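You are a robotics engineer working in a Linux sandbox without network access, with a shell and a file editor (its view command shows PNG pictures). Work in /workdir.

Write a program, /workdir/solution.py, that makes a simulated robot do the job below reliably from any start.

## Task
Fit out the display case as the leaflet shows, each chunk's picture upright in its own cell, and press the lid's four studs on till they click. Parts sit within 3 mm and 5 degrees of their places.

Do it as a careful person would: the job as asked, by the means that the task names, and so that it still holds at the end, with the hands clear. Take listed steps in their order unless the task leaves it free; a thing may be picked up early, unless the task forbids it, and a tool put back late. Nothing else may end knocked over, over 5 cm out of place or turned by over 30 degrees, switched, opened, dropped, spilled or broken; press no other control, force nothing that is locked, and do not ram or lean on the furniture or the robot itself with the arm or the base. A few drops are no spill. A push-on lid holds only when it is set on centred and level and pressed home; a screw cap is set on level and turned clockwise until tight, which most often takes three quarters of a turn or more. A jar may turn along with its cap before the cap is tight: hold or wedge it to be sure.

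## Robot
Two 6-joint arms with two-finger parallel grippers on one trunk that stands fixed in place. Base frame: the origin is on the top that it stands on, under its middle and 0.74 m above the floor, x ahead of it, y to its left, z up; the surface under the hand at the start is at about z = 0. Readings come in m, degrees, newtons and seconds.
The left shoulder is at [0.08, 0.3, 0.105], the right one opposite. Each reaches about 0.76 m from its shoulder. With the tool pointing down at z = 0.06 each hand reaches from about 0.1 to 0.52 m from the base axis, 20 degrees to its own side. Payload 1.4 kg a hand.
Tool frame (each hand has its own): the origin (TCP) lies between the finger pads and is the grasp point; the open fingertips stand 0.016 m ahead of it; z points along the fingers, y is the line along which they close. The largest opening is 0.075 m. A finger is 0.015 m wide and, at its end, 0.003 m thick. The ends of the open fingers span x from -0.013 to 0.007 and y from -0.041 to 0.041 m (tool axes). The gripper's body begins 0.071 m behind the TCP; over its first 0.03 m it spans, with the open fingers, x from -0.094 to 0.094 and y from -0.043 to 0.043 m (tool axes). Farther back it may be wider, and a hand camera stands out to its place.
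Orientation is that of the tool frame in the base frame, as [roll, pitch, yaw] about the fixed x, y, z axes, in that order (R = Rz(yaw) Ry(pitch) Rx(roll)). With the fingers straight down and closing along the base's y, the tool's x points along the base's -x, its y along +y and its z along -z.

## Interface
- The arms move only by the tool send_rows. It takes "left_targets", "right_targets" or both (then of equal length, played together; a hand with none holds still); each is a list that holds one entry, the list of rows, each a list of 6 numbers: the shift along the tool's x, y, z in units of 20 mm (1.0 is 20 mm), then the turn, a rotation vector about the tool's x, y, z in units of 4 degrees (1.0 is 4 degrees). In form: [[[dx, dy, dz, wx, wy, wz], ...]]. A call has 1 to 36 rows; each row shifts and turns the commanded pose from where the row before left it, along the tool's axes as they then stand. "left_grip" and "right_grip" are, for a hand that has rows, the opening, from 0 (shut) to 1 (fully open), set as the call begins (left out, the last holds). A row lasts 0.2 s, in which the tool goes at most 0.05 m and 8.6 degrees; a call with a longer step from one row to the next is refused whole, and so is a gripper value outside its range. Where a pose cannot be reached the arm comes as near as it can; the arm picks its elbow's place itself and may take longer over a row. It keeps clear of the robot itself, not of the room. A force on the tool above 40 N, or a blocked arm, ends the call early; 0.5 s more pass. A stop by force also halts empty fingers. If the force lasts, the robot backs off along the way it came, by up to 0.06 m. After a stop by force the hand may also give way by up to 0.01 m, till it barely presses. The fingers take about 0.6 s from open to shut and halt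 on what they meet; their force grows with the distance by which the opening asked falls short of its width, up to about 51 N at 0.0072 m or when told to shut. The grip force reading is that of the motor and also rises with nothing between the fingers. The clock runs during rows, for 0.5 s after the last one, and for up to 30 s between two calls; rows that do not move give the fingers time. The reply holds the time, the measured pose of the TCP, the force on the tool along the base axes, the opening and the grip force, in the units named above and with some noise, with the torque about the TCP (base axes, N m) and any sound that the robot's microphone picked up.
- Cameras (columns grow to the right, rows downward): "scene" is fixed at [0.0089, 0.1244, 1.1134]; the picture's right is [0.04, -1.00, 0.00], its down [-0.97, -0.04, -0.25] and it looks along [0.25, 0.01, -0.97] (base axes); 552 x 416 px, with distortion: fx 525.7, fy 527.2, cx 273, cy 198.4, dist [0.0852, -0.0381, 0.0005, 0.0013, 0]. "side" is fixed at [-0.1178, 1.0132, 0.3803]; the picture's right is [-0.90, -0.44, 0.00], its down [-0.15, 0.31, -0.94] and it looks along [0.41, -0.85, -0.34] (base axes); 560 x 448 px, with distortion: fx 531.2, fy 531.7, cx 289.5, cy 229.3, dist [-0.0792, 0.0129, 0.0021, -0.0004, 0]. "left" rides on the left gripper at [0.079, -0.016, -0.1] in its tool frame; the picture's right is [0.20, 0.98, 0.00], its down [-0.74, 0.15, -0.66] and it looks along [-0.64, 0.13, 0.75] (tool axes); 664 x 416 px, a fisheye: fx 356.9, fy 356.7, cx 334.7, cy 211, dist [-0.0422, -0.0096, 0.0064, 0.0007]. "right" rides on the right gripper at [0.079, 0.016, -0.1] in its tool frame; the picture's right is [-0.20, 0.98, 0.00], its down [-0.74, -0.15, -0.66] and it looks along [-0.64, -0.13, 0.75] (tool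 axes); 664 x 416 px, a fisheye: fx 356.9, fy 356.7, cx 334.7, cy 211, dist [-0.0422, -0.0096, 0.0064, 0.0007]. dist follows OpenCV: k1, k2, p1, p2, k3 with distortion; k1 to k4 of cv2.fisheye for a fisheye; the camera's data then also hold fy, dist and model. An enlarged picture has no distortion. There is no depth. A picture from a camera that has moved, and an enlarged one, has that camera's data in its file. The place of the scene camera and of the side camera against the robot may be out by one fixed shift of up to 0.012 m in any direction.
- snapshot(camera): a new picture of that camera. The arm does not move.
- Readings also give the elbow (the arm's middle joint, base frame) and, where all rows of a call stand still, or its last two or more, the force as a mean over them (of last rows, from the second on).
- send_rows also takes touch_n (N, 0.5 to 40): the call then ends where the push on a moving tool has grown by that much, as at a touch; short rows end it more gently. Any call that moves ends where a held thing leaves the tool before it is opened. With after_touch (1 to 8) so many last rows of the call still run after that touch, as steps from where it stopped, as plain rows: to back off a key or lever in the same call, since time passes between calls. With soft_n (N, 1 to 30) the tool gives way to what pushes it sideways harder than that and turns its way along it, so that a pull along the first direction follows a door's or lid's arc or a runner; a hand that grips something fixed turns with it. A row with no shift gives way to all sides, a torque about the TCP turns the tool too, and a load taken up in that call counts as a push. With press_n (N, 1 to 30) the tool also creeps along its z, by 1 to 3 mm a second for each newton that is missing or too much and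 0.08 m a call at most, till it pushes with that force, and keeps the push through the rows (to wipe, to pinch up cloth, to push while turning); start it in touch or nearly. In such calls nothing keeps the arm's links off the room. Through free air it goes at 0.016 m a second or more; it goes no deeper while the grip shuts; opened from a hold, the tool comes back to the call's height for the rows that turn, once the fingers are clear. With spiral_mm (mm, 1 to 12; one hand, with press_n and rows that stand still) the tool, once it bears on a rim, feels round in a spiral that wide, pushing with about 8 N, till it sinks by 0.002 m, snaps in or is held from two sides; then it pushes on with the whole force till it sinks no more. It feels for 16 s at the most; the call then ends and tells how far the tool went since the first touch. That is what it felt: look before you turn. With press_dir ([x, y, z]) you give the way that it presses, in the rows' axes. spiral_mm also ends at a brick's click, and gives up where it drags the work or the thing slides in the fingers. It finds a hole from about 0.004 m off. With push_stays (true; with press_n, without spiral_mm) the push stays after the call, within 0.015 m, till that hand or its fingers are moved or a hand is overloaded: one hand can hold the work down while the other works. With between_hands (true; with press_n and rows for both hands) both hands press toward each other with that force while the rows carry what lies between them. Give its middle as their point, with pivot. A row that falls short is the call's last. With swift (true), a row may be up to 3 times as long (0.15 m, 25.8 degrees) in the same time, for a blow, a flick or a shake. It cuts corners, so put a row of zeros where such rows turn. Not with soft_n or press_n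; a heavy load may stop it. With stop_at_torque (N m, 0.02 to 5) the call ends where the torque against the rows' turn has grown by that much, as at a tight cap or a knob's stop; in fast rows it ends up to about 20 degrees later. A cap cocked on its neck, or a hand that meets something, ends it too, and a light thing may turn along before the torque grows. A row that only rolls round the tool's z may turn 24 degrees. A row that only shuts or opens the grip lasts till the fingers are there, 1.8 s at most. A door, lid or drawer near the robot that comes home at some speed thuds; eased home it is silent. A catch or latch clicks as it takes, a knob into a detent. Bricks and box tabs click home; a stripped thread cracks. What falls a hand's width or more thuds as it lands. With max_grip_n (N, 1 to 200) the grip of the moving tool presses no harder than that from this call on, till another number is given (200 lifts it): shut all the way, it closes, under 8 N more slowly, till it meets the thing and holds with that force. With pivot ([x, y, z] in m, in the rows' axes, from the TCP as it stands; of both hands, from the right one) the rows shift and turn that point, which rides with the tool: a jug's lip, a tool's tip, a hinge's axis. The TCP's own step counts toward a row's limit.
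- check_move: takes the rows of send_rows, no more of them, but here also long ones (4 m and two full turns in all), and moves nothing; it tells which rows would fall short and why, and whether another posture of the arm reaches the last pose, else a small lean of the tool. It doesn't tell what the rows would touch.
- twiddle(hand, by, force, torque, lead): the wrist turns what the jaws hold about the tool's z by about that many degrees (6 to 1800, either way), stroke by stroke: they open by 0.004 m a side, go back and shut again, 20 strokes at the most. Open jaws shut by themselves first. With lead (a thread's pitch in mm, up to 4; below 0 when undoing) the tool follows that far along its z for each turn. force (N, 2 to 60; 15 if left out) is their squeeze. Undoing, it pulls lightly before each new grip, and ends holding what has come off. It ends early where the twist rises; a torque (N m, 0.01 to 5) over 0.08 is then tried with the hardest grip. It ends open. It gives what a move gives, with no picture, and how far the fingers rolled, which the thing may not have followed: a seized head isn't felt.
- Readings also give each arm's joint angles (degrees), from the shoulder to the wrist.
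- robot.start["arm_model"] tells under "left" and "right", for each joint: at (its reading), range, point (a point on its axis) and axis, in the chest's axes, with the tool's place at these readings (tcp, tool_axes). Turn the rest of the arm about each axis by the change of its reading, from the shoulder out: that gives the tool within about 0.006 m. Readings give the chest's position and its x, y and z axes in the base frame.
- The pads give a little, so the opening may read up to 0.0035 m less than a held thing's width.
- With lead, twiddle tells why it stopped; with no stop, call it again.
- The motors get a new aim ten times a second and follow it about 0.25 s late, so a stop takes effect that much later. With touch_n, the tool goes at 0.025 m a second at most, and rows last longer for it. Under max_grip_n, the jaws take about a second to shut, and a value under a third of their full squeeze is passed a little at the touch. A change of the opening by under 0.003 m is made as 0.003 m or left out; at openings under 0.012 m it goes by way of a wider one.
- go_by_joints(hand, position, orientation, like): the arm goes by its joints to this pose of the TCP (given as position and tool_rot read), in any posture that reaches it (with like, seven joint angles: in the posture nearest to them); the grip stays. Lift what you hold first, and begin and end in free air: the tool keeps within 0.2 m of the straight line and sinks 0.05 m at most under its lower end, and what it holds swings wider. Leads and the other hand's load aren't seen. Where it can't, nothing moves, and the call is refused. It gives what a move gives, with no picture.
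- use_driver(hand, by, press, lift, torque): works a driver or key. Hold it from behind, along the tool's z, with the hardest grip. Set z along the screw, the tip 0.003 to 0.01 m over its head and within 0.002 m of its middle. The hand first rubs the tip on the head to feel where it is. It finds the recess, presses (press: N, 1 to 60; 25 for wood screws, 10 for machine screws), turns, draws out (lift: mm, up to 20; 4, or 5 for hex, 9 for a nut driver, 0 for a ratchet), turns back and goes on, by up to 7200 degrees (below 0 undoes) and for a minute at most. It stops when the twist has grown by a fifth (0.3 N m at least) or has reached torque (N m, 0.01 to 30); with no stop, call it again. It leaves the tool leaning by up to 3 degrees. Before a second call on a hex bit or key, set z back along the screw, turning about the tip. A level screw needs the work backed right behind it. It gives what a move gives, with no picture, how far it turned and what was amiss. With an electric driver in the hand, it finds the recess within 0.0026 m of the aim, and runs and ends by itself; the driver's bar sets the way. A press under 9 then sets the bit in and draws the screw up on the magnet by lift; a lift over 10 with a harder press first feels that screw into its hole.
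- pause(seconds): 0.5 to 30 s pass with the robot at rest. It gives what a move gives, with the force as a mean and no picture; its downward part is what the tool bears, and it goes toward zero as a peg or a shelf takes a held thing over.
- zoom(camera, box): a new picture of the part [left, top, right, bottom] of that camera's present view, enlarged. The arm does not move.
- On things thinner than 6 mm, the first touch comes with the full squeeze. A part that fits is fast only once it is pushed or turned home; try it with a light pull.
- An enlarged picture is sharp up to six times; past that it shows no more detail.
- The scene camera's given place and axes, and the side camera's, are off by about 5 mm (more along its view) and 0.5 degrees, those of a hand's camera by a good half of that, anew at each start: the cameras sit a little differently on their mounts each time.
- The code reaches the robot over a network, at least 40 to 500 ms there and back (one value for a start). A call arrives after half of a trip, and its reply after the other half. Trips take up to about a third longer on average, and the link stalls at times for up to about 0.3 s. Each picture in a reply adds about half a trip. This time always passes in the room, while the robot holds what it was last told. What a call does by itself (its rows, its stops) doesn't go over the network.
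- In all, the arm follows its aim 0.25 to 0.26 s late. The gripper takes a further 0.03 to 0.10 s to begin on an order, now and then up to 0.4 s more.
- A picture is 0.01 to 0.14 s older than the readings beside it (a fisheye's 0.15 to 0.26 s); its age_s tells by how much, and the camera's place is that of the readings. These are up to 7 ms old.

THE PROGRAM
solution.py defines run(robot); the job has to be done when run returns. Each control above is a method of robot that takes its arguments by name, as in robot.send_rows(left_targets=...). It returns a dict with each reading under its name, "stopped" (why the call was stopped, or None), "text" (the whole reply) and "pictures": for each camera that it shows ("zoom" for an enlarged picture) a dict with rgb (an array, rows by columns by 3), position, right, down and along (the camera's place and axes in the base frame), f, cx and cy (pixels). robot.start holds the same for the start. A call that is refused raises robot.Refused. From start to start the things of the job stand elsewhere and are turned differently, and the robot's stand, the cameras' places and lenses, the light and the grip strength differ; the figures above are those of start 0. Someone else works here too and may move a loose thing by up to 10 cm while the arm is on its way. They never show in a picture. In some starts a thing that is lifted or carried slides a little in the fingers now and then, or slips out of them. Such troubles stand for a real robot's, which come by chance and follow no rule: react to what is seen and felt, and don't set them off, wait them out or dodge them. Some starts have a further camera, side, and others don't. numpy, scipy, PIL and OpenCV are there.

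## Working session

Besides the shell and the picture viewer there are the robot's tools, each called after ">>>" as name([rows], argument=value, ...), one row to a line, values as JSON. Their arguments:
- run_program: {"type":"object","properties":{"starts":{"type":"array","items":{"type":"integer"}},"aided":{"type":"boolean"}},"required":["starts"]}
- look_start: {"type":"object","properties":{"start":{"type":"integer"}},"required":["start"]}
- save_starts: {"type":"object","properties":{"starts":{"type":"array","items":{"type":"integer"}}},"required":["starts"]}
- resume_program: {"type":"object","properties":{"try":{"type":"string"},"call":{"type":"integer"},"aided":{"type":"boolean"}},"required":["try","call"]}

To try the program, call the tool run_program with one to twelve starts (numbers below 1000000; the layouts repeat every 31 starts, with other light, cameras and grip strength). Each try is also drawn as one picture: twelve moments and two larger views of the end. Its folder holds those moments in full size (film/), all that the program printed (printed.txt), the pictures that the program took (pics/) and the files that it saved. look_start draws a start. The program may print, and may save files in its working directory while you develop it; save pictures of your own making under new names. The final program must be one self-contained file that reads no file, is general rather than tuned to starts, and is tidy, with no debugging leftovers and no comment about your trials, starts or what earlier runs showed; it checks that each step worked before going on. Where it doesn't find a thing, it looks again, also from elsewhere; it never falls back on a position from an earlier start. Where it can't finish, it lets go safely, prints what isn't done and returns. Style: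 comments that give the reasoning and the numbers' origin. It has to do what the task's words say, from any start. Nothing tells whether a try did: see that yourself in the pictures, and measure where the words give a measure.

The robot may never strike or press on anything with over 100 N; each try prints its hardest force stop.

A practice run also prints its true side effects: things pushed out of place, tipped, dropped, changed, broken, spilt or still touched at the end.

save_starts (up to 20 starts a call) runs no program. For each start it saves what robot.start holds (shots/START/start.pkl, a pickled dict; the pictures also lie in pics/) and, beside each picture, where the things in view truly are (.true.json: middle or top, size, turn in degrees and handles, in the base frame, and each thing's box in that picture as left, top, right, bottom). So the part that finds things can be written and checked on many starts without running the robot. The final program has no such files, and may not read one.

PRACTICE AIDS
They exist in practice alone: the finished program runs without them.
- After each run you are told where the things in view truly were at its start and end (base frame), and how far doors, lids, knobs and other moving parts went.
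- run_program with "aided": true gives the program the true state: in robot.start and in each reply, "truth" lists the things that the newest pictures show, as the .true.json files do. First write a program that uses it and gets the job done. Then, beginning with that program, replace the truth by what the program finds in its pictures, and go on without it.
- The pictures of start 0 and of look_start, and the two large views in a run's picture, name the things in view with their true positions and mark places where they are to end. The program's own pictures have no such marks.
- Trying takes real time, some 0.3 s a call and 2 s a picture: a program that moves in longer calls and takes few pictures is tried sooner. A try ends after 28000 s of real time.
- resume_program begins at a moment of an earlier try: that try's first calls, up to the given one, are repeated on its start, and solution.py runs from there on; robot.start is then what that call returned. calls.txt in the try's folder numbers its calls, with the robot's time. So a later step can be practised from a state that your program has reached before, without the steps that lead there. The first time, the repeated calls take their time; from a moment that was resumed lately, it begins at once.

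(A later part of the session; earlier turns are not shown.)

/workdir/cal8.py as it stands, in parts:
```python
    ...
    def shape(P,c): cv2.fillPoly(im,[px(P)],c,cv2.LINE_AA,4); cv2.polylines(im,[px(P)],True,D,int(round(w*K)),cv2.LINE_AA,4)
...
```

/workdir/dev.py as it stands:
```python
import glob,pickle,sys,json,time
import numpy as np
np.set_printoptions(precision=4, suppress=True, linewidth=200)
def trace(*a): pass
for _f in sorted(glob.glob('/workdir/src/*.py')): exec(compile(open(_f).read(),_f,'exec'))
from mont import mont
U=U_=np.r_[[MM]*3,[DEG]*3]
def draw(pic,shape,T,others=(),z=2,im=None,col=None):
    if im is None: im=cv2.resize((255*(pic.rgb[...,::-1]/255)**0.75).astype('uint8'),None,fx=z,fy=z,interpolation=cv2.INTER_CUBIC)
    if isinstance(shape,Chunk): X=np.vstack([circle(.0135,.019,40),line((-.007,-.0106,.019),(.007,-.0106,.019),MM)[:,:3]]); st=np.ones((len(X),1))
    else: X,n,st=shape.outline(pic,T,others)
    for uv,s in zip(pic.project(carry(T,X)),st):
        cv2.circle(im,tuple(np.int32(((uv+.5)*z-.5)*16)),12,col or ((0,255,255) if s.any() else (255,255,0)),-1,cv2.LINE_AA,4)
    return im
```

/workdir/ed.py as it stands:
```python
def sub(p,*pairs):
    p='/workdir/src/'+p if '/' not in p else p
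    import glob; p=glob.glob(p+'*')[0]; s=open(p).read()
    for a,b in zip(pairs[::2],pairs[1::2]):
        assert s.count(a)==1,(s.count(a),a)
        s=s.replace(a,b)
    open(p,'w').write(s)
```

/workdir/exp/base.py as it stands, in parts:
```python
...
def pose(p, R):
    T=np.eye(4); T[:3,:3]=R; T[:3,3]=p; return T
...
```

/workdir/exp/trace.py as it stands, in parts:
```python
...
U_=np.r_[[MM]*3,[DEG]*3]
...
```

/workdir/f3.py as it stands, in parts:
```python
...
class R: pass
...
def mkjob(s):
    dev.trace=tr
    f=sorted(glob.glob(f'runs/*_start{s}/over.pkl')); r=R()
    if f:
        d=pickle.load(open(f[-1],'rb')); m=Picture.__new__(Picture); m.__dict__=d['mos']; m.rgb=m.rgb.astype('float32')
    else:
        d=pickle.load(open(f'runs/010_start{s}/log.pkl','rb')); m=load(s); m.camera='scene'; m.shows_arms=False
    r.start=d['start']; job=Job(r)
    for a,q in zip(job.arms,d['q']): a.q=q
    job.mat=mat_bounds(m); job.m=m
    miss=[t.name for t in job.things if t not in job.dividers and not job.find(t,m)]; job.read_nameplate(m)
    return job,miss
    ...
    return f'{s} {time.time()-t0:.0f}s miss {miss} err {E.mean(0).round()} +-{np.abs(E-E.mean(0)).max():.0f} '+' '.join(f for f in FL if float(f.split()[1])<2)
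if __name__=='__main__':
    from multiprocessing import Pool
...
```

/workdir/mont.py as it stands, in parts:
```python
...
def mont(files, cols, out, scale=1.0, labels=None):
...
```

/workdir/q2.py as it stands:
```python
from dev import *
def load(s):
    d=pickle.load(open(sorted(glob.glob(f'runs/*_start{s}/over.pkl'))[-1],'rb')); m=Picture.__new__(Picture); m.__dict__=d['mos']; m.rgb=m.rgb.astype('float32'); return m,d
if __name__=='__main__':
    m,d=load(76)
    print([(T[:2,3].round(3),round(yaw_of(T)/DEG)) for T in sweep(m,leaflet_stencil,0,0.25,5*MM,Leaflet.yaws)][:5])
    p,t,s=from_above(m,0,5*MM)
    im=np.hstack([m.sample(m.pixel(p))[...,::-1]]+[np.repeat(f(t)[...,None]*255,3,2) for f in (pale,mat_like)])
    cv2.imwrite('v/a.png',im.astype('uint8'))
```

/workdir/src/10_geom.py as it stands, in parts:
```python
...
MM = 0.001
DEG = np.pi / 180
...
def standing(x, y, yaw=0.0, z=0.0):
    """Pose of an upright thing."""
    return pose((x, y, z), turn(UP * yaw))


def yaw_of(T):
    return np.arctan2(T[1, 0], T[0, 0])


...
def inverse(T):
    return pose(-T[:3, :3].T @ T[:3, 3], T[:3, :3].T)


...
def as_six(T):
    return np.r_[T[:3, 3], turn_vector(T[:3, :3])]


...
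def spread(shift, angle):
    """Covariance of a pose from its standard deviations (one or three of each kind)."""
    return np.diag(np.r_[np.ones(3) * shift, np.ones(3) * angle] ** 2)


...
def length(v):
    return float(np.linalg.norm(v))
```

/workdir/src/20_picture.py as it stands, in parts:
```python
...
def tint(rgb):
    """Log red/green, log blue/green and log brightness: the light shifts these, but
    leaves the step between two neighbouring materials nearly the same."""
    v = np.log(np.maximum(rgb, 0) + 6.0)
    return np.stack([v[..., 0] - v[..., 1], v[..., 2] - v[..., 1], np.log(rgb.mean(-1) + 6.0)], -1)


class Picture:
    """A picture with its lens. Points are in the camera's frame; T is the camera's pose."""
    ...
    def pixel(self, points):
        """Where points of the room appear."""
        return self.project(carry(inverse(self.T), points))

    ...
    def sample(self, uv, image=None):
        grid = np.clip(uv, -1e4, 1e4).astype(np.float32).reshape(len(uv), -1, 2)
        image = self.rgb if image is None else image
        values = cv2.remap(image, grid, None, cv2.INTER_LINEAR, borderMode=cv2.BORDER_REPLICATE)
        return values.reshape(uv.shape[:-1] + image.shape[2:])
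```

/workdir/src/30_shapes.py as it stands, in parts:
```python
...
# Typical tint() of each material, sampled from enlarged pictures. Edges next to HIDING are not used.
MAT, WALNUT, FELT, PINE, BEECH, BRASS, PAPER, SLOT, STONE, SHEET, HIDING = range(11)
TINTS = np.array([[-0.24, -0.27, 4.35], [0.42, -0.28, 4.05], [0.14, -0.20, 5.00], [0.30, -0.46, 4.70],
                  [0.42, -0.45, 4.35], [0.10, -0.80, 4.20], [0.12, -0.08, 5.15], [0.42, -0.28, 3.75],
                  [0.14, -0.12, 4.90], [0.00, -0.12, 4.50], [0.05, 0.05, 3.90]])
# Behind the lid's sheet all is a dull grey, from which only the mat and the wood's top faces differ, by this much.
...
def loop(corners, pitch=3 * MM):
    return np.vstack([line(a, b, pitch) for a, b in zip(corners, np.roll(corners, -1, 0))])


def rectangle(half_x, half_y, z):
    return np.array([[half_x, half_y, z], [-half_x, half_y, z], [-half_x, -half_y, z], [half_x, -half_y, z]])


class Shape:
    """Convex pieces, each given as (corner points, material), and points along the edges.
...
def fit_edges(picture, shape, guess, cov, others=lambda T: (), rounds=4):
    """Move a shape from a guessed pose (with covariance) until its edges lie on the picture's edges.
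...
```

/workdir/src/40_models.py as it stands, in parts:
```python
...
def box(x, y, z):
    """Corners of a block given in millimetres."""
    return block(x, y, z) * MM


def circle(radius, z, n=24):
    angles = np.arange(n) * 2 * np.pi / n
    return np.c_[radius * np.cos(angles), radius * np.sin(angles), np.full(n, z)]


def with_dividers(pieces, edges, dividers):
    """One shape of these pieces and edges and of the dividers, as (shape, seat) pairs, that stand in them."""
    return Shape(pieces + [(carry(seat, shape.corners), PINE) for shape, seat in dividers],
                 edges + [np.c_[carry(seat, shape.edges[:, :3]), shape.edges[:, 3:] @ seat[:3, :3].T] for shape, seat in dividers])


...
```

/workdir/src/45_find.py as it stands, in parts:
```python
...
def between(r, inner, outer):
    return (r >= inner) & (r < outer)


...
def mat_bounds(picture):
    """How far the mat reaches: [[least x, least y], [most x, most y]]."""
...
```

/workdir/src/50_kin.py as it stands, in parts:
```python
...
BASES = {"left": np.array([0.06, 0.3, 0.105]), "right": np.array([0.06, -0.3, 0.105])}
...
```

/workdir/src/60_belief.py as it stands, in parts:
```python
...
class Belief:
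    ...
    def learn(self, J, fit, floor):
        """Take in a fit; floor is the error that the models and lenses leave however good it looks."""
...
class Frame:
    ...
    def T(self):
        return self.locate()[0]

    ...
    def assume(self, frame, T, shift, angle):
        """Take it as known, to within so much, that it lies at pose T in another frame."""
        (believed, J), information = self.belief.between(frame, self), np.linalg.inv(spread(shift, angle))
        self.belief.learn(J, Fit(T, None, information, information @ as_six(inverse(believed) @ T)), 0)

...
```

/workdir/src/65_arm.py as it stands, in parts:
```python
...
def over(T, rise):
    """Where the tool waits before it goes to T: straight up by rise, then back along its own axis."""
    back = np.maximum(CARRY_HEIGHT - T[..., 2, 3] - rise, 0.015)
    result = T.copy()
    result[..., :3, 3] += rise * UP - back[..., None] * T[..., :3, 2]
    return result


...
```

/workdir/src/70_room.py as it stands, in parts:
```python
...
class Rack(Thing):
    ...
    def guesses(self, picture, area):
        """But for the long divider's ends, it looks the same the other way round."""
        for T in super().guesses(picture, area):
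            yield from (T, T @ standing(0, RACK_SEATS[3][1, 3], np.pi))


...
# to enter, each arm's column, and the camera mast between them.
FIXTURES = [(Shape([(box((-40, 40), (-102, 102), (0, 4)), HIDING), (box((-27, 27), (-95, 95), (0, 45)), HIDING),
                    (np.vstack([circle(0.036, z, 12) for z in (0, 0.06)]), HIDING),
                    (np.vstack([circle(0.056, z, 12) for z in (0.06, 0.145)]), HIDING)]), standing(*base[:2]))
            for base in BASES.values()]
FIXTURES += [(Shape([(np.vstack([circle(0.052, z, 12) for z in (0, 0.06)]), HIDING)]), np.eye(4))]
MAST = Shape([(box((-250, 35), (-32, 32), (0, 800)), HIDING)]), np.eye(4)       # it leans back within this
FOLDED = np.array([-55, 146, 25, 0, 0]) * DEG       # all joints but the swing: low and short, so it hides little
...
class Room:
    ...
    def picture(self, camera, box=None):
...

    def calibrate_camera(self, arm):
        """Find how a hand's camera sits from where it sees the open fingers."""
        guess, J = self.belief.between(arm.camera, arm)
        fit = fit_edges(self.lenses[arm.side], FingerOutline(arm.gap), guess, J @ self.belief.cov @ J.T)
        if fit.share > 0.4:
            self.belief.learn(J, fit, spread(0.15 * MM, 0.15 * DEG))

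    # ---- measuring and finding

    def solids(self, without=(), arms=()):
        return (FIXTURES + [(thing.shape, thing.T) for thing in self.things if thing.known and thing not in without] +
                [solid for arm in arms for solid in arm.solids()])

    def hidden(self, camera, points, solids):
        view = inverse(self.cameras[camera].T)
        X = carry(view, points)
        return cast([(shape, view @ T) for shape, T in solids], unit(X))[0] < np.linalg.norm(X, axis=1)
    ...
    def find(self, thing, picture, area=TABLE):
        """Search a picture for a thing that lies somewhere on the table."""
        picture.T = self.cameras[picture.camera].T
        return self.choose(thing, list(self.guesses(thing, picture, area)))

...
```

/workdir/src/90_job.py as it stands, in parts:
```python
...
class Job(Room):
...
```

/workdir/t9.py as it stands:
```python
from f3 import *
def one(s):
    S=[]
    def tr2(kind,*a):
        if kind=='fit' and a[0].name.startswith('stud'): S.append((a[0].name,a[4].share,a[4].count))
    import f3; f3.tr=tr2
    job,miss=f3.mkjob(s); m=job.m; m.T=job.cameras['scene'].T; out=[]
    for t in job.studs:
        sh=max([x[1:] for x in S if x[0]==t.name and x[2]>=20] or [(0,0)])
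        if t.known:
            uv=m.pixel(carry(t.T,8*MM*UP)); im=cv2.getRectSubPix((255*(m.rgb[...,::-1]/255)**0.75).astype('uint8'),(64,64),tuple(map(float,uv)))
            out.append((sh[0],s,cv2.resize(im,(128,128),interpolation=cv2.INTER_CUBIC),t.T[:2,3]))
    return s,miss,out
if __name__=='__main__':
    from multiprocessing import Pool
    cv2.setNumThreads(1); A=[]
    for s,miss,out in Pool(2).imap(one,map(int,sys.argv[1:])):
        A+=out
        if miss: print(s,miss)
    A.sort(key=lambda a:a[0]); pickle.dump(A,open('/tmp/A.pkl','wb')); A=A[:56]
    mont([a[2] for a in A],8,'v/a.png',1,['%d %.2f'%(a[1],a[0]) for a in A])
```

```bash
cd /workdir && export OMP_NUM_THREADS=1 && python t9.py 2 3 7 10 19 57 62 64 66 70 73 74 76 4 51 28 2>&1 | tail; cat src/65_arm.py
```

```text
19 ['red chunk', 'yellow chunk', 'blue chunk', 'pink chunk', 'black chunk', 'orange chunk', 'purple chunk']
57 ['stud 4']
62 ['red chunk']
64 ['stud 2', 'stud 3', 'stud 4']
66 ['stud 4']
70 ['stud 4']
73 ['red chunk', 'yellow chunk', 'blue chunk', 'pink chunk', 'green chunk', 'black chunk', 'orange chunk', 'purple chunk']
76 ['leaflet']
4 ['red chunk', 'yellow chunk', 'blue chunk', 'pink chunk', 'green chunk', 'black chunk', 'orange chunk', 'purple chunk', 'lid']
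51 ['red chunk', 'yellow chunk', 'blue chunk', 'pink chunk', 'green chunk', 'black chunk', 'orange chunk', 'purple chunk', 'lid']
# ---------------------------------------------------------------- moving an arm

CARRY_HEIGHT = 0.105        # of the tool: a held part then passes 2 cm or more over the case and its lid


class Setback(Exception):
    """A step did not go as planned."""


def over(T, rise):
    """Where the tool waits before it goes to T: straight up by rise, then back along its own axis."""
    back = np.maximum(CARRY_HEIGHT - T[..., 2, 3] - rise, 0.015)
    result = T.copy()
    result[..., :3, 3] += rise * UP - back[..., None] * T[..., :3, 2]
    return result


class Arm:
    """Takes true poses and sends the commands that lead there. The true joint angles are the read
    ones plus a fixed offset, a sag in step with the joint's load, and the gears' play."""

    OFFSET_SD = np.array([1.2, 1.2, 1.2, 1.5, 2.0, 2.0]) * DEG
    SAG, SAG_SD = np.array([0, 0.04, 0.3, 0.6, 0.5, 0]) * DEG, np.array([0, 0.08, 0.15, 0.3, 0.4, 0]) * DEG   # per N m
    PLAY_SD = np.array([0.12, 0.05, 0.06, 0.12, 0.16, 0.13]) * DEG
    ROW = np.repeat([0.02, 4 * DEG], 3)         # the units of send_rows

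    def __init__(self, robot, side, belief):
        self.robot, self.side, self.belief = robot, side, belief
        self.error = np.array([np.zeros(6), self.SAG, np.zeros(6)])
        belief.admit(self, np.diag(np.r_[self.OFFSET_SD, self.SAG_SD, self.PLAY_SD] ** 2))
        self.camera = Frame(belief, self, MOUNTS[side], spread([1.5 * MM, 1.5 * MM, 4 * MM], 0.35 * DEG))
        self.q, self.load, self.clicks, self.shunned = None, None, 0, []
        self.take(robot.start)
        self.command = self.reading

    def take(self, reply):
        roll, pitch, yaw = np.array(reply[self.side + "_tool_rot"]) * DEG
        self.reading = pose(reply[self.side + "_position"], about(2, yaw) @ about(1, pitch) @ about(0, roll))
        self.gap, self.reply = reply[self.side + "_finger_gap"], reply
        heard = str(reply.get("heard"))
        self.clicks += heard.count("snap") + heard.count("click") - heard.count("pop")      # a stud pops as it comes off
        q = joints_for(self.side, self.reading, beyond=1.0)
        if self.q is not None:      # a joint that moves by more than its play may come to rest anywhere in it
            moved = np.abs(q - self.q)
            keep = np.exp(-0.02 - moved / (0.5 * DEG))
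            self.error[2] *= keep
            drift = (0.08 * DEG) ** 2 * moved
            self.belief.loosen(self, np.diag(np.r_[drift, np.zeros(6), (1 - keep ** 2) * self.PLAY_SD ** 2]),
                               np.r_[np.ones(12), keep])
        self.q = q

    def has_lost_load(self):
        return self.load is not None and self.gap < self.load.lie.width[0] - 2 * MM

    def loosen(self, angle):
        self.belief.loosen(self, np.diag(np.r_[np.full(6, angle ** 2), np.zeros(12)]))

    def loads(self, q):
        """Gravity's torque on each joint, less that of a middling posture; the masses are rough guesses."""
        near = q + np.vstack([np.zeros(6), 1e-5 * np.eye(6)])
        height = skeleton(self.side, near)[..., 2] @ [0.65, 1.1, 0.9, 0.4]
        height += tool_pose(self.side, near)[:, 2] @ [-0.0445, 0, -0.09, 1]
        return 9.81 * (height[0] - height[1:]) / 1e-5 - [0, 7.4, 5.6, 0, 0, 0]

    def misreading(self, q):
        return self.error[0] + self.error[1] * self.loads(q) + self.error[2]

    @property
    def joints(self):
        return self.q + self.misreading(self.q)

    @property
    def T(self):
        return tool_pose(self.side, self.joints)

    def locate(self):
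        T, *near = tool_pose(self.side, self.joints + np.vstack([np.zeros(6), 1e-4 * np.eye(6)]))
        each = np.array([as_six(inverse(T) @ N) for N in near]).T / 1e-4
        J = np.zeros((6, len(self.belief.cov)))
        J[:, self.span] = np.c_[each, each * self.loads(self.q), each]
        return T, J

    def correct(self, change):
        self.error += change.reshape(3, 6)

    def strain(self, T):
        """How near to its limits the arm is at these poses; infinite where it cannot get there."""
        q = joints_for(self.side, T) - self.error[0]
        spare = np.minimum(q - LOWEST, HIGHEST - q).min(-1)
        slack = (UPPER_ARM + FOREARM) * (1 - np.cos((q[..., 2] - FOREARM_BEND) / 2))
        cost = (np.maximum([1.2 - spare / (9 * DEG), 3 - spare / DEG, 2 - slack / 0.016], 0) ** 2).sum(0)
        for posture in self.shunned:
            cost = cost + 6 * np.exp(-np.abs(q + self.error[0] - posture).max(-1) / (5 * DEG))
        return np.where((spare > 0) & (slack > 3 * MM), cost, np.inf)

    def allows(self, *poses):
        """Ask if the robot would go to those of these poses that lie near its own body, from which it keeps
        further than I do. Shun any that it would not."""
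        for T in poses:
            if min(length(T[:2, 3] - place[:2]) for place in [*BASES.values(), 0 * UP]) > 0.19:
                continue
            q = joints_for(self.side, T)
            row = as_six(inverse(self.command) @ self.commands_for([q])[0]) / self.ROW
            if "no clear posture" in self.robot.check_move(**{self.side + "_targets": [[row.tolist()]]})["text"]:
                trace("refused", self.side, q / DEG)
                self.shunned.append(q)
                return False
        return True

    def solids(self, q=None):
        """The arm as (shape, pose) pairs, to tell what it hides and what it stands in the way of."""
        q = self.joints if q is None else q
        cube = block((-1, 1), (-1, 1), (-1, 1)) @ about(2, -q[0])
        lumps = [centre + cube * radius for centre, radius in zip(*limb_balls(self.side, q))]
        limbs = [[BASES[self.side] + 0.04 * cube, lumps[3]], lumps[4:8], lumps[7:]]
        return [(Shape([(np.vstack(limb), HIDING) for limb in limbs]), np.eye(4)),
                (hand_shape(round(self.gap, 3)), tool_pose(self.side, q))]

    def send(self, commands, gap=None, **options):
        """Run through these commanded poses, one row each. Tells why the robot stopped early, if it did."""
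        if gap is not None:
            options[self.side + "_grip"] = float(np.clip(gap / WIDEST, 0, 1))
        for first in range(0, len(commands), 36):
            poses = [self.command, *commands[first:first + 36]]
            rows = [(as_six(inverse(A) @ B) / self.ROW).tolist() for A, B in zip(poses, poses[1:])]
            self.take(self.robot.send_rows(**{self.side + "_targets": [rows]}, **options))
            self.command = poses[-1]
            trace("send", self.side, len(rows), options, self.reply)
            if self.reply["stopped"] or "press_n" in options:
                self.command = self.reading
                return self.reply["stopped"]
        return None

    def commands_for(self, path):
        return tool_pose(self.side, np.array([q - self.misreading(q) for q in path]))

    def commands_near(self, poses):
        """Commands for true poses close by, which keep the strain that the joints are under now."""
        here, *commands = self.commands_for(joints_for(self.side, np.array([self.T, *poses]), beyond=1.0))
        return [advanced(T, apart(here, self.command)) for T in commands]

    def commands_along(self, path, step, rest=2):
        """Rows along a fine path of true joint angles, easing in and out, with some still rows at the end."""
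        poses = self.commands_for(path)
        lag = apart(poses[0], self.command)
        changes = np.array([apart(A, B) for A, B in zip(poses, poses[1:])])
        effort = np.maximum(np.linalg.norm(changes[:, :3], axis=1) / step, np.linalg.norm(changes[:, 3:], axis=1) / (7 * DEG))
        effort = np.r_[0, np.cumsum(effort + 1e-9)]
        count = int(effort[-1] + 2.0)
        pace = np.minimum(np.minimum(np.arange(count) + 1, count - np.arange(count)), 2.5)
        commands = []
        for done in np.cumsum(pace) / pace.sum():
            at = np.interp(done * effort[-1], effort, np.arange(len(poses)))
            k = min(int(at), len(changes) - 1)
            commands.append(advanced(poses[k], (at - k) * changes[k] + (1 - done) * lag))
        return commands + commands[-1:] * rest

    def straight(self, *goals):
        """Joint angles along straight lines of the tool through these poses."""
        corners = [self.T, *goals]
        poses = [advanced(A, share * apart(A, B)) for A, B in zip(corners, goals) for share in np.linspace(0, 1, 6)]
        if np.isnan(joints_for(self.side, goals[-1])).any():
            raise Setback("out of reach")
        return joints_for(self.side, np.array(poses), beyond=1.0)

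    def follow(self, path, step=0.04, gap=None, free=True):
        """Go along a path that should meet nothing; free: it ends touching nothing, too."""
        stopped = self.send(self.commands_along(path, step), gap)
        short = length(apart(self.reading, self.command)[:3])
        if free or short > 0.02:
            self.command = self.reading         # from here on, steps count from where the arm came to rest
        if stopped or short > 0.02:
            self.shunned.append(path[-1])
            raise Setback(f"the {self.side} arm was held up")

    def move(self, *goals, step=0.015, gap=None, free=True):
        self.follow(self.straight(*goals), step, gap, free)

    def withdraw(self, rise):
        """Go straight up and then back along the tool; near the arm's limits, a little inward or outward too."""
        inward = unit((BASES[self.side] - self.T[:3, 3]) * [1, 1, 0])
        aside = np.array([0, 0.015, -0.015, 0.03, -0.03, 0.05])
        goals = np.array([shifted(over(self.T, rise), far * inward) for far in aside])
        self.move(shifted(self.T, rise * UP), goals[np.argmin(self.strain(goals) + 300 * np.abs(aside))], step=0.012)

    def settle(self, goal, gap=None):
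        """Go to a nearby pose exactly. Friction leaves a joint up to a third of a degree off its
        command; a shiver that dies away brings it to the middle of that band."""
        commands = self.commands_along(self.straight(goal), 0.015, rest=0)
        q = joints_for(self.side, commands[-1])
        swing = np.linspace(0.6, 0.1, 10) * (-1) ** np.arange(10) * DEG
        shiver = tool_pose(self.side, q + np.outer(swing, [1, 0.7, -1, 1, 1, 1]))
        if self.send(commands + list(shiver) + commands[-1:] * 2, gap):
            raise Setback(f"the {self.side} arm was held up")
        self.command = self.reading

    def grip(self, gap, **options):
        self.send([self.command] * 5, gap, **options)
```

```bash
cd /workdir && export OMP_NUM_THREADS=1 && cat > q5.py <<'E'
from q2 import *
ims=[]
for s in map(int,sys.argv[1:]):
    m,d=load(s); b=mat_bounds(m); print(s,b.ravel().round(3),d['mat'].ravel().round(3),m.T[:3,3].round(2))
    im=np.ascontiguousarray((255*(m.rgb[...,::-1]/255)**.75).astype('uint8'))
    c=np.array([[b[0,0],b[0,1],0],[b[1,0],b[0,1],0],[b[1,0],b[1,1],0],[b[0,0],b[1,1],0]])
    for uv in m.pixel(loop(c,.02)[:,:3]):
        if np.abs(uv).max()<3000: cv2.circle(im,tuple(np.int32(uv)),4,(0,0,255),-1)
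    ims.append(cv2.resize(im,(640,int(640*im.shape[0]/im.shape[1])),interpolation=cv2.INTER_AREA))
mont(ims,2,'v/a.png',1,sys.argv[1:])
E
python q5.py 73 19 4 51; python f3.py 76 | cut -c1-300
```

```text
73 [-0.06  -0.654  0.72   0.642] [-0.06  -0.654  0.72   0.642] [0.36 1.1  0.36]
19 [-0.048 -0.482  0.732  0.718] [-0.048 -0.486  0.732  0.714] [0.26 1.16 0.42]
4 [-0.04  -0.702  0.76   0.526] [-0.044 -0.698  0.66   0.526] [0.25 0.99 0.5 ]
51 [-0.036 -0.646  0.764  0.582] [-0.036 -0.65   0.764  0.582] [-0.38  1.11  0.69]
76 18s miss ['leaflet'] err [  3. -13.] +-1 cas 0.79 cas 0.04 lea 0.12 lea 0.09 rac 0.77 rac 0.55 red 0.94 yel 0.76 blu 0.93 blu 0.08 pin 0.90 gre 0.64 bla 0.85 ora 0.79 pur 0.91 lid 0.53 lid 0.19 lid 0.20 lid 0.01 lid 0.01 lid 0.01 stu 0.67 stu 0.80 stu 0.67 stu 0.39 stu 0.39 stu 0.52 stu 0.51 stu 
```

View /workdir/v/a.png

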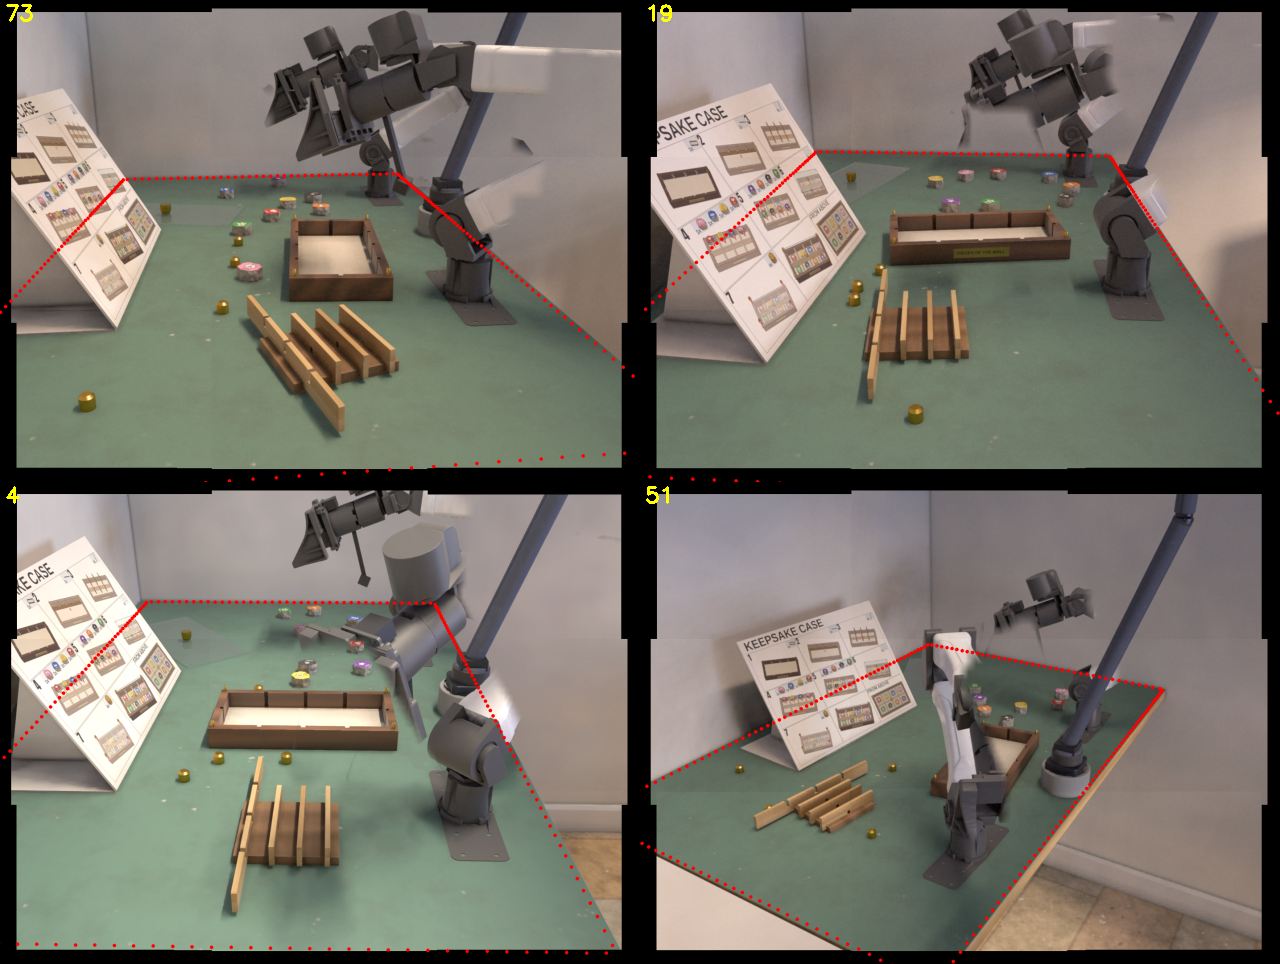

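```bash
cd /workdir && export OMP_NUM_THREADS=1 && cat src/20_picture.py | head -80; grep -n "BASES =" src/*.py; cat > q6.py <<'E'
from f3 import *
# plate geometry, with the camera calibrated on the true chunk places
def one(s):
    d=pickle.load(open(sorted(glob.glob(f'runs/*_start{s}/over.pkl'))[-1],'rb')); m=Picture.__new__(Picture); m.__dict__=d['mos']; m.rgb=m.rgb.astype('float32')
    r=R(); r.start=d['start']; job=Job(r); job.mat=mat_bounds(m)
    for t in [job.case]+job.chunks:
        x=[x for x in d['start']['truth'] if x['name'].split()[0 if 'chunk' in t.name else -1]==t.name.split()[0]]
        if x and job.find(t,m): t.assume(job.belief,standing(*x[0]['centre'][:2],yaw_of(t.T)),[.5*MM,.5*MM,.1*MM],1.)
    m.T=job.cameras['scene'].T; out=[]
    for b in BASES.values():
        x,y=np.meshgrid(np.arange(-60,60,.5),np.arange(-130,130,.5),indexing='ij'); P=np.stack([x*MM+b[0],y*MM+b[1],0*x+.002],-1)
        im=np.ascontiguousarray((255*(m.sample(m.pixel(P))[...,::-1]/255)**.7).astype('uint8'))
        for u in (-102,102):
            for v in (-40,40): cv2.drawMarker(im,(260+2*u,120+2*v),(0,0,255),0,9)
        out.append(im)
        print(s,tint(m.sample(m.pixel(np.array([[b[0]+a,b[1]+c,.002] for a in (-.02,0,.02) for c in (-.09,.09)])))).mean(0).round(2))
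    return out
if __name__=='__main__':
    from multiprocessing import Pool
    cv2.setNumThreads(1)
    mont(sum(Pool(2).map(one,map(int,sys.argv[1:])),[]),2,'v/a.png',1)
E
python q6.py 76 77 72 60
```

```text
# ---------------------------------------------------------------- pictures

def tint(rgb):
    """Log red/green, log blue/green and log brightness: the light shifts these, but
    leaves the step between two neighbouring materials nearly the same."""
    v = np.log(np.maximum(rgb, 0) + 6.0)
    return np.stack([v[..., 0] - v[..., 1], v[..., 2] - v[..., 1], np.log(rgb.mean(-1) + 6.0)], -1)


class Picture:
    """A picture with its lens. Points are in the camera's frame; T is the camera's pose."""

    def __init__(self, data, camera=None):
        self.camera, self.shows_arms = camera, True
        self.rgb = cv2.GaussianBlur(data["rgb"].astype(np.float32), (0, 0), 0.7)
        self.height, self.width = self.rgb.shape[:2]
        self.focal = np.array([data["f"], data.get("fy", data["f"])])
        self.centre = np.array([data["cx"], data["cy"]]) - 0.5      # given from the first pixel's corner
        self.model, self.dist = data.get("model"), data.get("dist")
        u, _, v = np.linalg.svd(np.c_[data["right"], data["down"], data["along"]])
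        self.T = pose(data["position"], u @ v)

    def _bend(self, t):
        k, t2 = self.dist, t * t
        return 1 + t2 * (k[0] + t2 * (k[1] + t2 * (k[2] + t2 * k[3])))

    def _distort(self, ab):
        k, a, b = self.dist, ab[..., 0], ab[..., 1]
        r2 = np.minimum(a * a + b * b, 2.2)         # the polynomial folds back far outside the picture
        s = 1 + r2 * (k[0] + r2 * (k[1] + r2 * k[4]))
        return np.stack([a * s + 2 * k[2] * a * b + k[3] * (r2 + 2 * a * a),
                         b * s + k[2] * (r2 + 2 * b * b) + 2 * k[3] * a * b], -1)

    def project(self, X):
        X = np.asarray(X, float)
        if self.model == "fisheye":
            r = np.hypot(X[..., 0], X[..., 1]) + 1e-12
            t = np.arctan2(r, X[..., 2])
            ab = X[..., :2] * (t * self._bend(t) / r)[..., None]
        else:
            ab = X[..., :2] / np.maximum(X[..., 2:], 1e-3)
            if self.model == "radial":
                ab = self._distort(ab)
        return ab * self.focal + self.centre

    def rays(self, uv):
        seen = (np.asarray(uv, float) - self.centre) / self.focal
        if self.model == "fisheye":
            t = r = np.linalg.norm(seen, axis=-1, keepdims=True) + 1e-12
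            for _ in range(5):
                t = r / self._bend(t)
            return np.concatenate([seen / r * np.sin(t), np.cos(t)], -1)
        ab = seen
        if self.model == "radial":
            for _ in range(6):
                ab = ab + seen - self._distort(ab)
        return unit(np.concatenate([ab, np.ones_like(ab[..., :1])], -1))

    def pixel(self, points):
        """Where points of the room appear."""
        return self.project(carry(inverse(self.T), points))

    def on_level(self, uv, z):
        """The points of the room at height z that appear at these pixels."""
        d = self.rays(uv) @ self.T[:3, :3].T
        return self.T[:3, 3] + d * (z - self.T[2, 3]) / np.minimum(d[..., 2:], -1e-3)

    def inside(self, uv, margin=4):
        ok = ((uv >= margin) & (uv <= np.array([self.width, self.height]) - 1 - margin)).all(-1)
        if self.model == "fisheye":                 # its corners are black
            ok &= np.linalg.norm(uv - self.centre, axis=-1) < 0.535 * self.width - margin
        return ok

    def sample(self, uv, image=None):
        grid = np.clip(uv, -1e4, 1e4).astype(np.float32).reshape(len(uv), -1, 2)
        image = self.rgb if image is None else image
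        values = cv2.remap(image, grid, None, cv2.INTER_LINEAR, borderMode=cv2.BORDER_REPLICATE)
        return values.reshape(uv.shape[:-1] + image.shape[2:])


src/50_kin.py:5:BASES = {"left": np.array([0.06, 0.3, 0.105]), "right": np.array([0.06, -0.3, 0.105])}
77 [-0.03 -0.15  4.49]
77 [-0.02 -0.03  4.06]
72 [-0.03 -0.11  4.44]
72 [ 0.03 -0.07  4.33]
76 [ 0.08 -0.13  4.57]
76 [ 0.12 -0.1   4.25]
60 [ 0.05 -0.1   4.87]
60 [ 0.03 -0.05  4.1 ]
```

View /workdir/v/a.png

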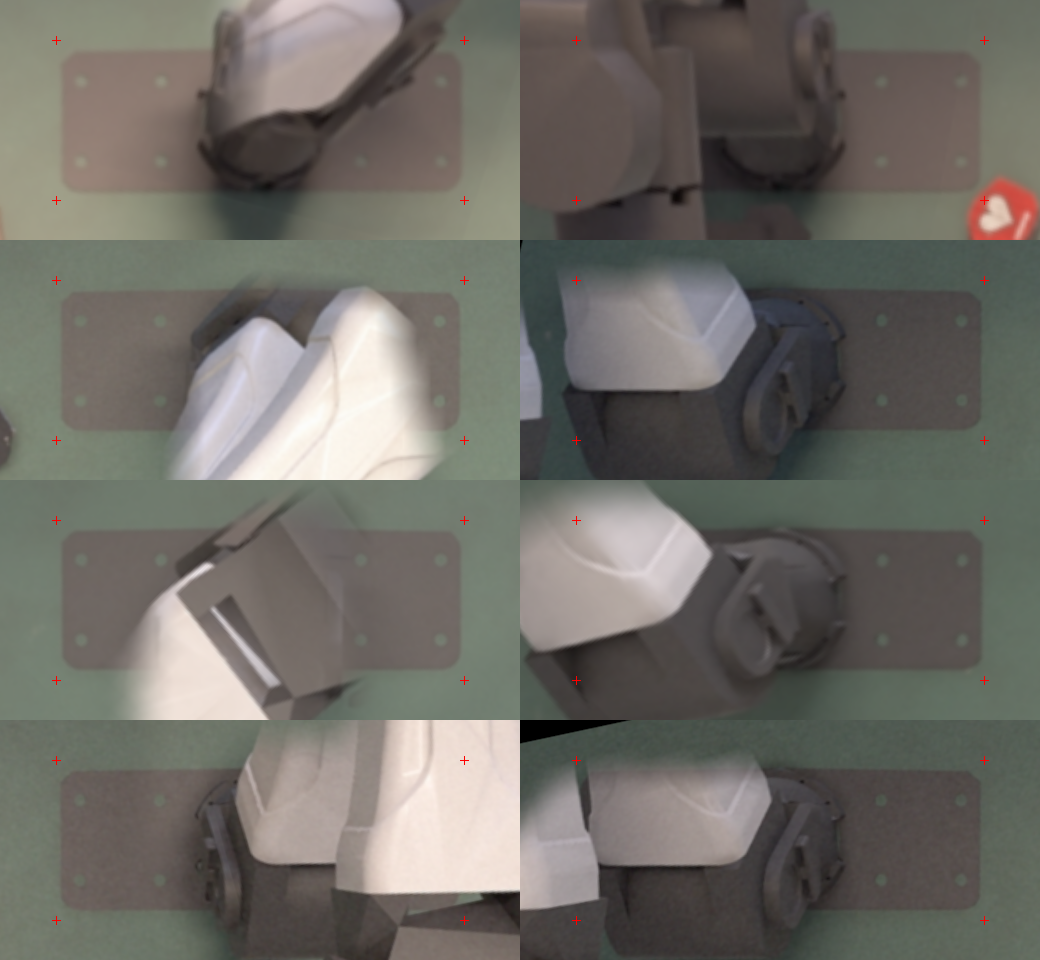

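```bash
cd /workdir && export OMP_NUM_THREADS=1 && cat > /tmp/p.py <<'E'
from ed import sub
sub('30','''MAT, WALNUT, FELT, PINE, BEECH, BRASS, PAPER, SLOT, STONE, SHEET, HIDING = range(11)''','''MAT, WALNUT, FELT, PINE, BEECH, BRASS, PAPER, SLOT, STONE, SHEET, STEEL, HIDING = range(12)''',
'''[0.00, -0.12, 4.50], [0.05, 0.05, 3.90]])''','''[0.00, -0.12, 4.50], [-0.1, -0.19, 4.25], [0.05, 0.05, 3.90]])''')
sub('70','''FIXTURES = [(Shape([(box((-40, 40), (-102, 102), (0, 4)), HIDING), (box((-27, 27), (-95, 95), (0, 45)), HIDING),
                    (np.vstack([circle(0.036, z, 12) for z in (0, 0.06)]), HIDING),
                    (np.vstack([circle(0.056, z, 12) for z in (0.06, 0.145)]), HIDING)]), standing(*base[:2]))
            for base in BASES.values()]
FIXTURES += [(Shape([(np.vstack([circle(0.052, z, 12) for z in (0, 0.06)]), HIDING)]), np.eye(4))]
''','''FEET = [base * [1, 1, 0] for base in BASES.values()]
FIXTURES = [(Shape([(box((-40, 40), (-102, 102), (0, 4)), HIDING), (box((-27, 27), (-95, 95), (0, 45)), HIDING),
                    (column(0.036, 0, 0.06), HIDING), (column(0.056, 0.06, 0.145), HIDING)]), pose(foot)) for foot in FEET]
FIXTURES += [(Shape([(column(0.052, 0, 0.06), HIDING)]), np.eye(4))]
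PLATES = Shape([(box((-35, 35), (-100, 100), (0, 2)) + foot, STEEL) for foot in FEET] +
               [(column(0.036, 0, 0.1) + foot, HIDING) for foot in FEET],
               [loop(rectangle(0.035, 0.1, 2 * MM) + foot, 4 * MM) for foot in FEET])
''','''    # ---- measuring and finding
''','''    def calibrate_scene_camera(self, picture):
        """Find how it sits from where it sees the arms' foot plates. If it stands low, half a degree of
        tilt would misplace the wall at the far end of the mat by several centimetres."""
        guess, J = self.belief.between(self.cameras["scene"], self.belief)
        arms = [solid for arm in self.arms for solid in arm.solids()]
        fit = fit_edges(picture, PLATES, guess, J @ self.belief.cov @ J.T, lambda T: [(shape, T @ at) for shape, at in arms])
        trace("plates", fit.share, fit.count, as_six(inverse(guess) @ fit.T) / U_)
        if fit.share > 0.5 and fit.count > 25:
            self.belief.learn(J, fit, spread(0.7 * MM, 0.15 * DEG))
        picture.T = self.cameras["scene"].T

    # ---- measuring and finding
''')
sub('40','''def with_dividers(''','''def column(radius, *heights):
    return np.vstack([circle(radius, z, 12) for z in heights])


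def with_dividers(''')
E
PYTHONPATH=.:$PYTHONPATH python /tmp/p.py; cat > q7.py <<'E'
from f3 import *
def one(s):
    d=pickle.load(open(sorted(glob.glob(f'runs/*_start{s}/over.pkl'))[-1],'rb')); m=Picture.__new__(Picture); m.__dict__=d['mos']; m.rgb=m.rgb.astype('float32')
    out=f'{s:3d}'; r=R(); r.start=d['start']; L=[]
    dev.trace=lambda k,*a: L.append(a) if k=='plates' else None
    job=Job(r); job.mat=mat_bounds(m); th=[]
    for t in [job.case,job.lid,job.rack]:
        x=[x for x in d['start']['truth'] if x['name'].split()[-1]==t.name or (t is job.rack and x['name']=='long divider')]
        if x and job.find(t,m): th.append((t,x[0]))
    err=lambda: ' '.join('%2.0f'%(length(t.T[:2,3]-x['centre'][:2])/MM) for t,x in th)
    out+=' before '+err(); y0=job.mat[0,1]
    job.calibrate_scene_camera(job.lenses['scene']); m.T=job.cameras['scene'].T; b=mat_bounds(m)
    return s%31,out+' after '+err()+' share %.2f n %3d'%L[0][:2]+' wall %.3f -> %.3f back %.3f'%(y0,b[0,1],b[1,0])
if __name__=='__main__':
    from multiprocessing import Pool
    cv2.setNumThreads(1)
    for _,l in sorted(Pool(2).map(one,map(int,sys.argv[1:]))): print(l.replace('0.','.'))
E
time python q7.py $(ls runs/*/over.pkl | sed 's/.*start//; s/.over.pkl//' | sort -nu)
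```

```text
  0 before  1  2  4 after  1  1  1 share .97 n 130 wall -.430 -> -.438 back .744
 62 before  7  9  5 after  1  2  1 share 1.00 n 153 wall -.458 -> -.438 back .744
  1 before 23 28 21 after  2  3  1 share 1.00 n 150 wall -.470 -> -.438 back .744
 63 before  4  5  3 after  0  0  2 share 1.00 n 110 wall -.442 -> -.438 back .744
  2 before 22 22 23 after  1  2  1 share .98 n 124 wall -.814 -> -.842 back .744
 64 before 11 14  8 after  2  3  1 share .97 n 132 wall -.850 -> -.842 back .744
  3 before 10 10  9 after  1  1  2 share 1.00 n 145 wall -.450 -> -.438 back .744
 65 before 21 23 17 after  2  1  2 share 1.00 n 101 wall -.482 -> -.434 back .740
  4 before  9  9 after  4  4 share .97 n  83 wall -.702 -> -.642 back .736
 66 before 11  9 11 after  1  5  2 share 1.00 n 123 wall -.630 -> -.642 back .744
  5 before 11 13  9 after  1  1  2 share 1.00 n 123 wall -.446 -> -.438 back .740
 67 before 15 12 16 after  1  2  2 share .98 n 122 wall -.446 -> -.438 back .744
  6 before  9 10 12 after  1  2  2 share .77 n 146 wall -.438 -> -.434 back .700
 68 before  2  5  1 after  1  2  2 share .88 n 154 wall -.446 -> -.434 back .700
  7 before  8 10  7 after  1  1  1 share .99 n 150 wall -.450 -> -.438 back .744
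 69 before  2  5  1 after  1  2  1 share 1.00 n 160 wall -.450 -> -.438 back .744
  8 before  8  9 11 after  1  2  2 share .98 n 142 wall -.442 -> -.438 back .744
 70 before  6  5  8 after  0  2  1 share 1.00 n 155 wall -.430 -> -.438 back .744
  9 before 10 15  9 after  1  3  2 share 1.00 n 148 wall -.434 -> -.438 back .744
 71 before  7  6  6 after  2  5  2 share .87 n 152 wall -.458 -> -.438 back .744
 10 before 13 12 12 after  1  3  2 share 1.00 n 146 wall -.494 -> -.486 back .744
 72 before  6  8  5 after  1  2  2 share .99 n 145 wall -.502 -> -.486 back .744
 11 before 17 12 18 after  1  3  1 share 1.00 n  98 wall -.550 -> -.538 back .744
 73 before  4 13  3 after  8 18  8 share .93 n  59 wall -.654 -> -.550 back .740
 12 before  8 10  8 after  3  5  3 share .92 n 121 wall -.442 -> -.442 back .744
 74 before  5  6  4 after  1  3  1 share .99 n 123 wall -.438 -> -.438 back .744
 13 before 17 12 19 after  2  2  2 share .99 n 121 wall -.430 -> -.434 back .740
 75 before  6  7  7 after  1  2  1 share .98 n 122 wall -.430 -> -.438 back .744
 14 before  2  3  5 after  1  1  2 share .93 n  97 wall -.442 -> -.438 back .744
 76 before 12 13 11 after  2  2  1 share .93 n 105 wall -.454 -> -.438 back .744
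 15 before  6  6  7 after  1  1  1 share 1.00 n  88 wall -.439 -> -.438 back .740
 77 before  7  6  9 after  1  2  2 share .99 n 137 wall -.438 -> -.438 back .744
 16 before  7 17  6 after  2 11  2 share .98 n 111 wall -.798 -> -.746 back .744
 47 before 11  7 10 after  1  3  1 share .99 n 133 wall -.746 -> -.742 back .744
 17 before 12 10 12 after  2  1  1 share .99 n 136 wall -.742 -> -.742 back .744
 48 before  8  8  8 after  1  0  1 share 1.00 n 119 wall -.754 -> -.742 back .740
 18 before  9  8  9 after  1  1  1 share .97 n 110 wall -.430 -> -.438 back .744
 19 before  4  4  4 after  5  5  6 share .99 n  85 wall -.482 -> -.490 back .736
 20 before  9  8 12 after  1  2  2 share .99 n 122 wall -.642 -> -.642 back .744
 51 before  8  9 after  4  3 share .91 n 158 wall -.646 -> -.638 back .740
 21 before  8  9 10 after  0  2  1 share .97 n  96 wall -.430 -> -.438 back .744
 52 before  5  5  4 after  1  1  1 share 1.00 n 107 wall -.438 -> -.438 back .744
 22 before  8 10  9 after  1  2  1 share .99 n 146 wall -.738 -> -.742 back .744
 23 before  9  7 10 after  1  0  0 share 1.00 n 110 wall -.430 -> -.438 back .744
 54 before  6  8  4 after  1  1  1 share .99 n 120 wall -.450 -> -.438 back .744
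 24 before  6  9  7 after  1  4  3 share .98 n 167 wall -.638 -> -.638 back .744
 55 before  1  2  1 after  1  0  3 share .99 n 141 wall -.638 -> -.642 back .744
 25 before  3  4  2 after  2  2  2 share 1.00 n 139 wall -.450 -> -.434 back .744
 26 before 13 15 12 after  1  2  1 share .95 n 137 wall -.446 -> -.438 back .744
 57 before 18 20 17 after  1  2  1 share 1.00 n 106 wall -.454 -> -.438 back .744
 27 before 19 21 17 after  1  3  1 share 1.00 n 136 wall -.550 -> -.542 back .744
 58 before 11 16  8 after  2  5  1 share 1.00 n  86 wall -.546 -> -.542 back .744
 28 before 12 17  7 after  1  1  1 share .96 n 104 wall -.438 -> -.438 back .740
 29 before  1  4  3 after  1  4  2 share .99 n 158 wall -.442 -> -.438 back .744
 60 before  8  6  8 after  1  1  0 share .97 n 114 wall -.430 -> -.438 back .744
 30 before  3  3  6 after  1  1  3 share .97 n 166 wall -.438 -> -.438 back .741
 61 before 14 15 13 after  1  1  2 share .95 n 139 wall -.446 -> -.438 back .744
real	2m0.860s
user	3m35.436s
sys	0m0.962s
```

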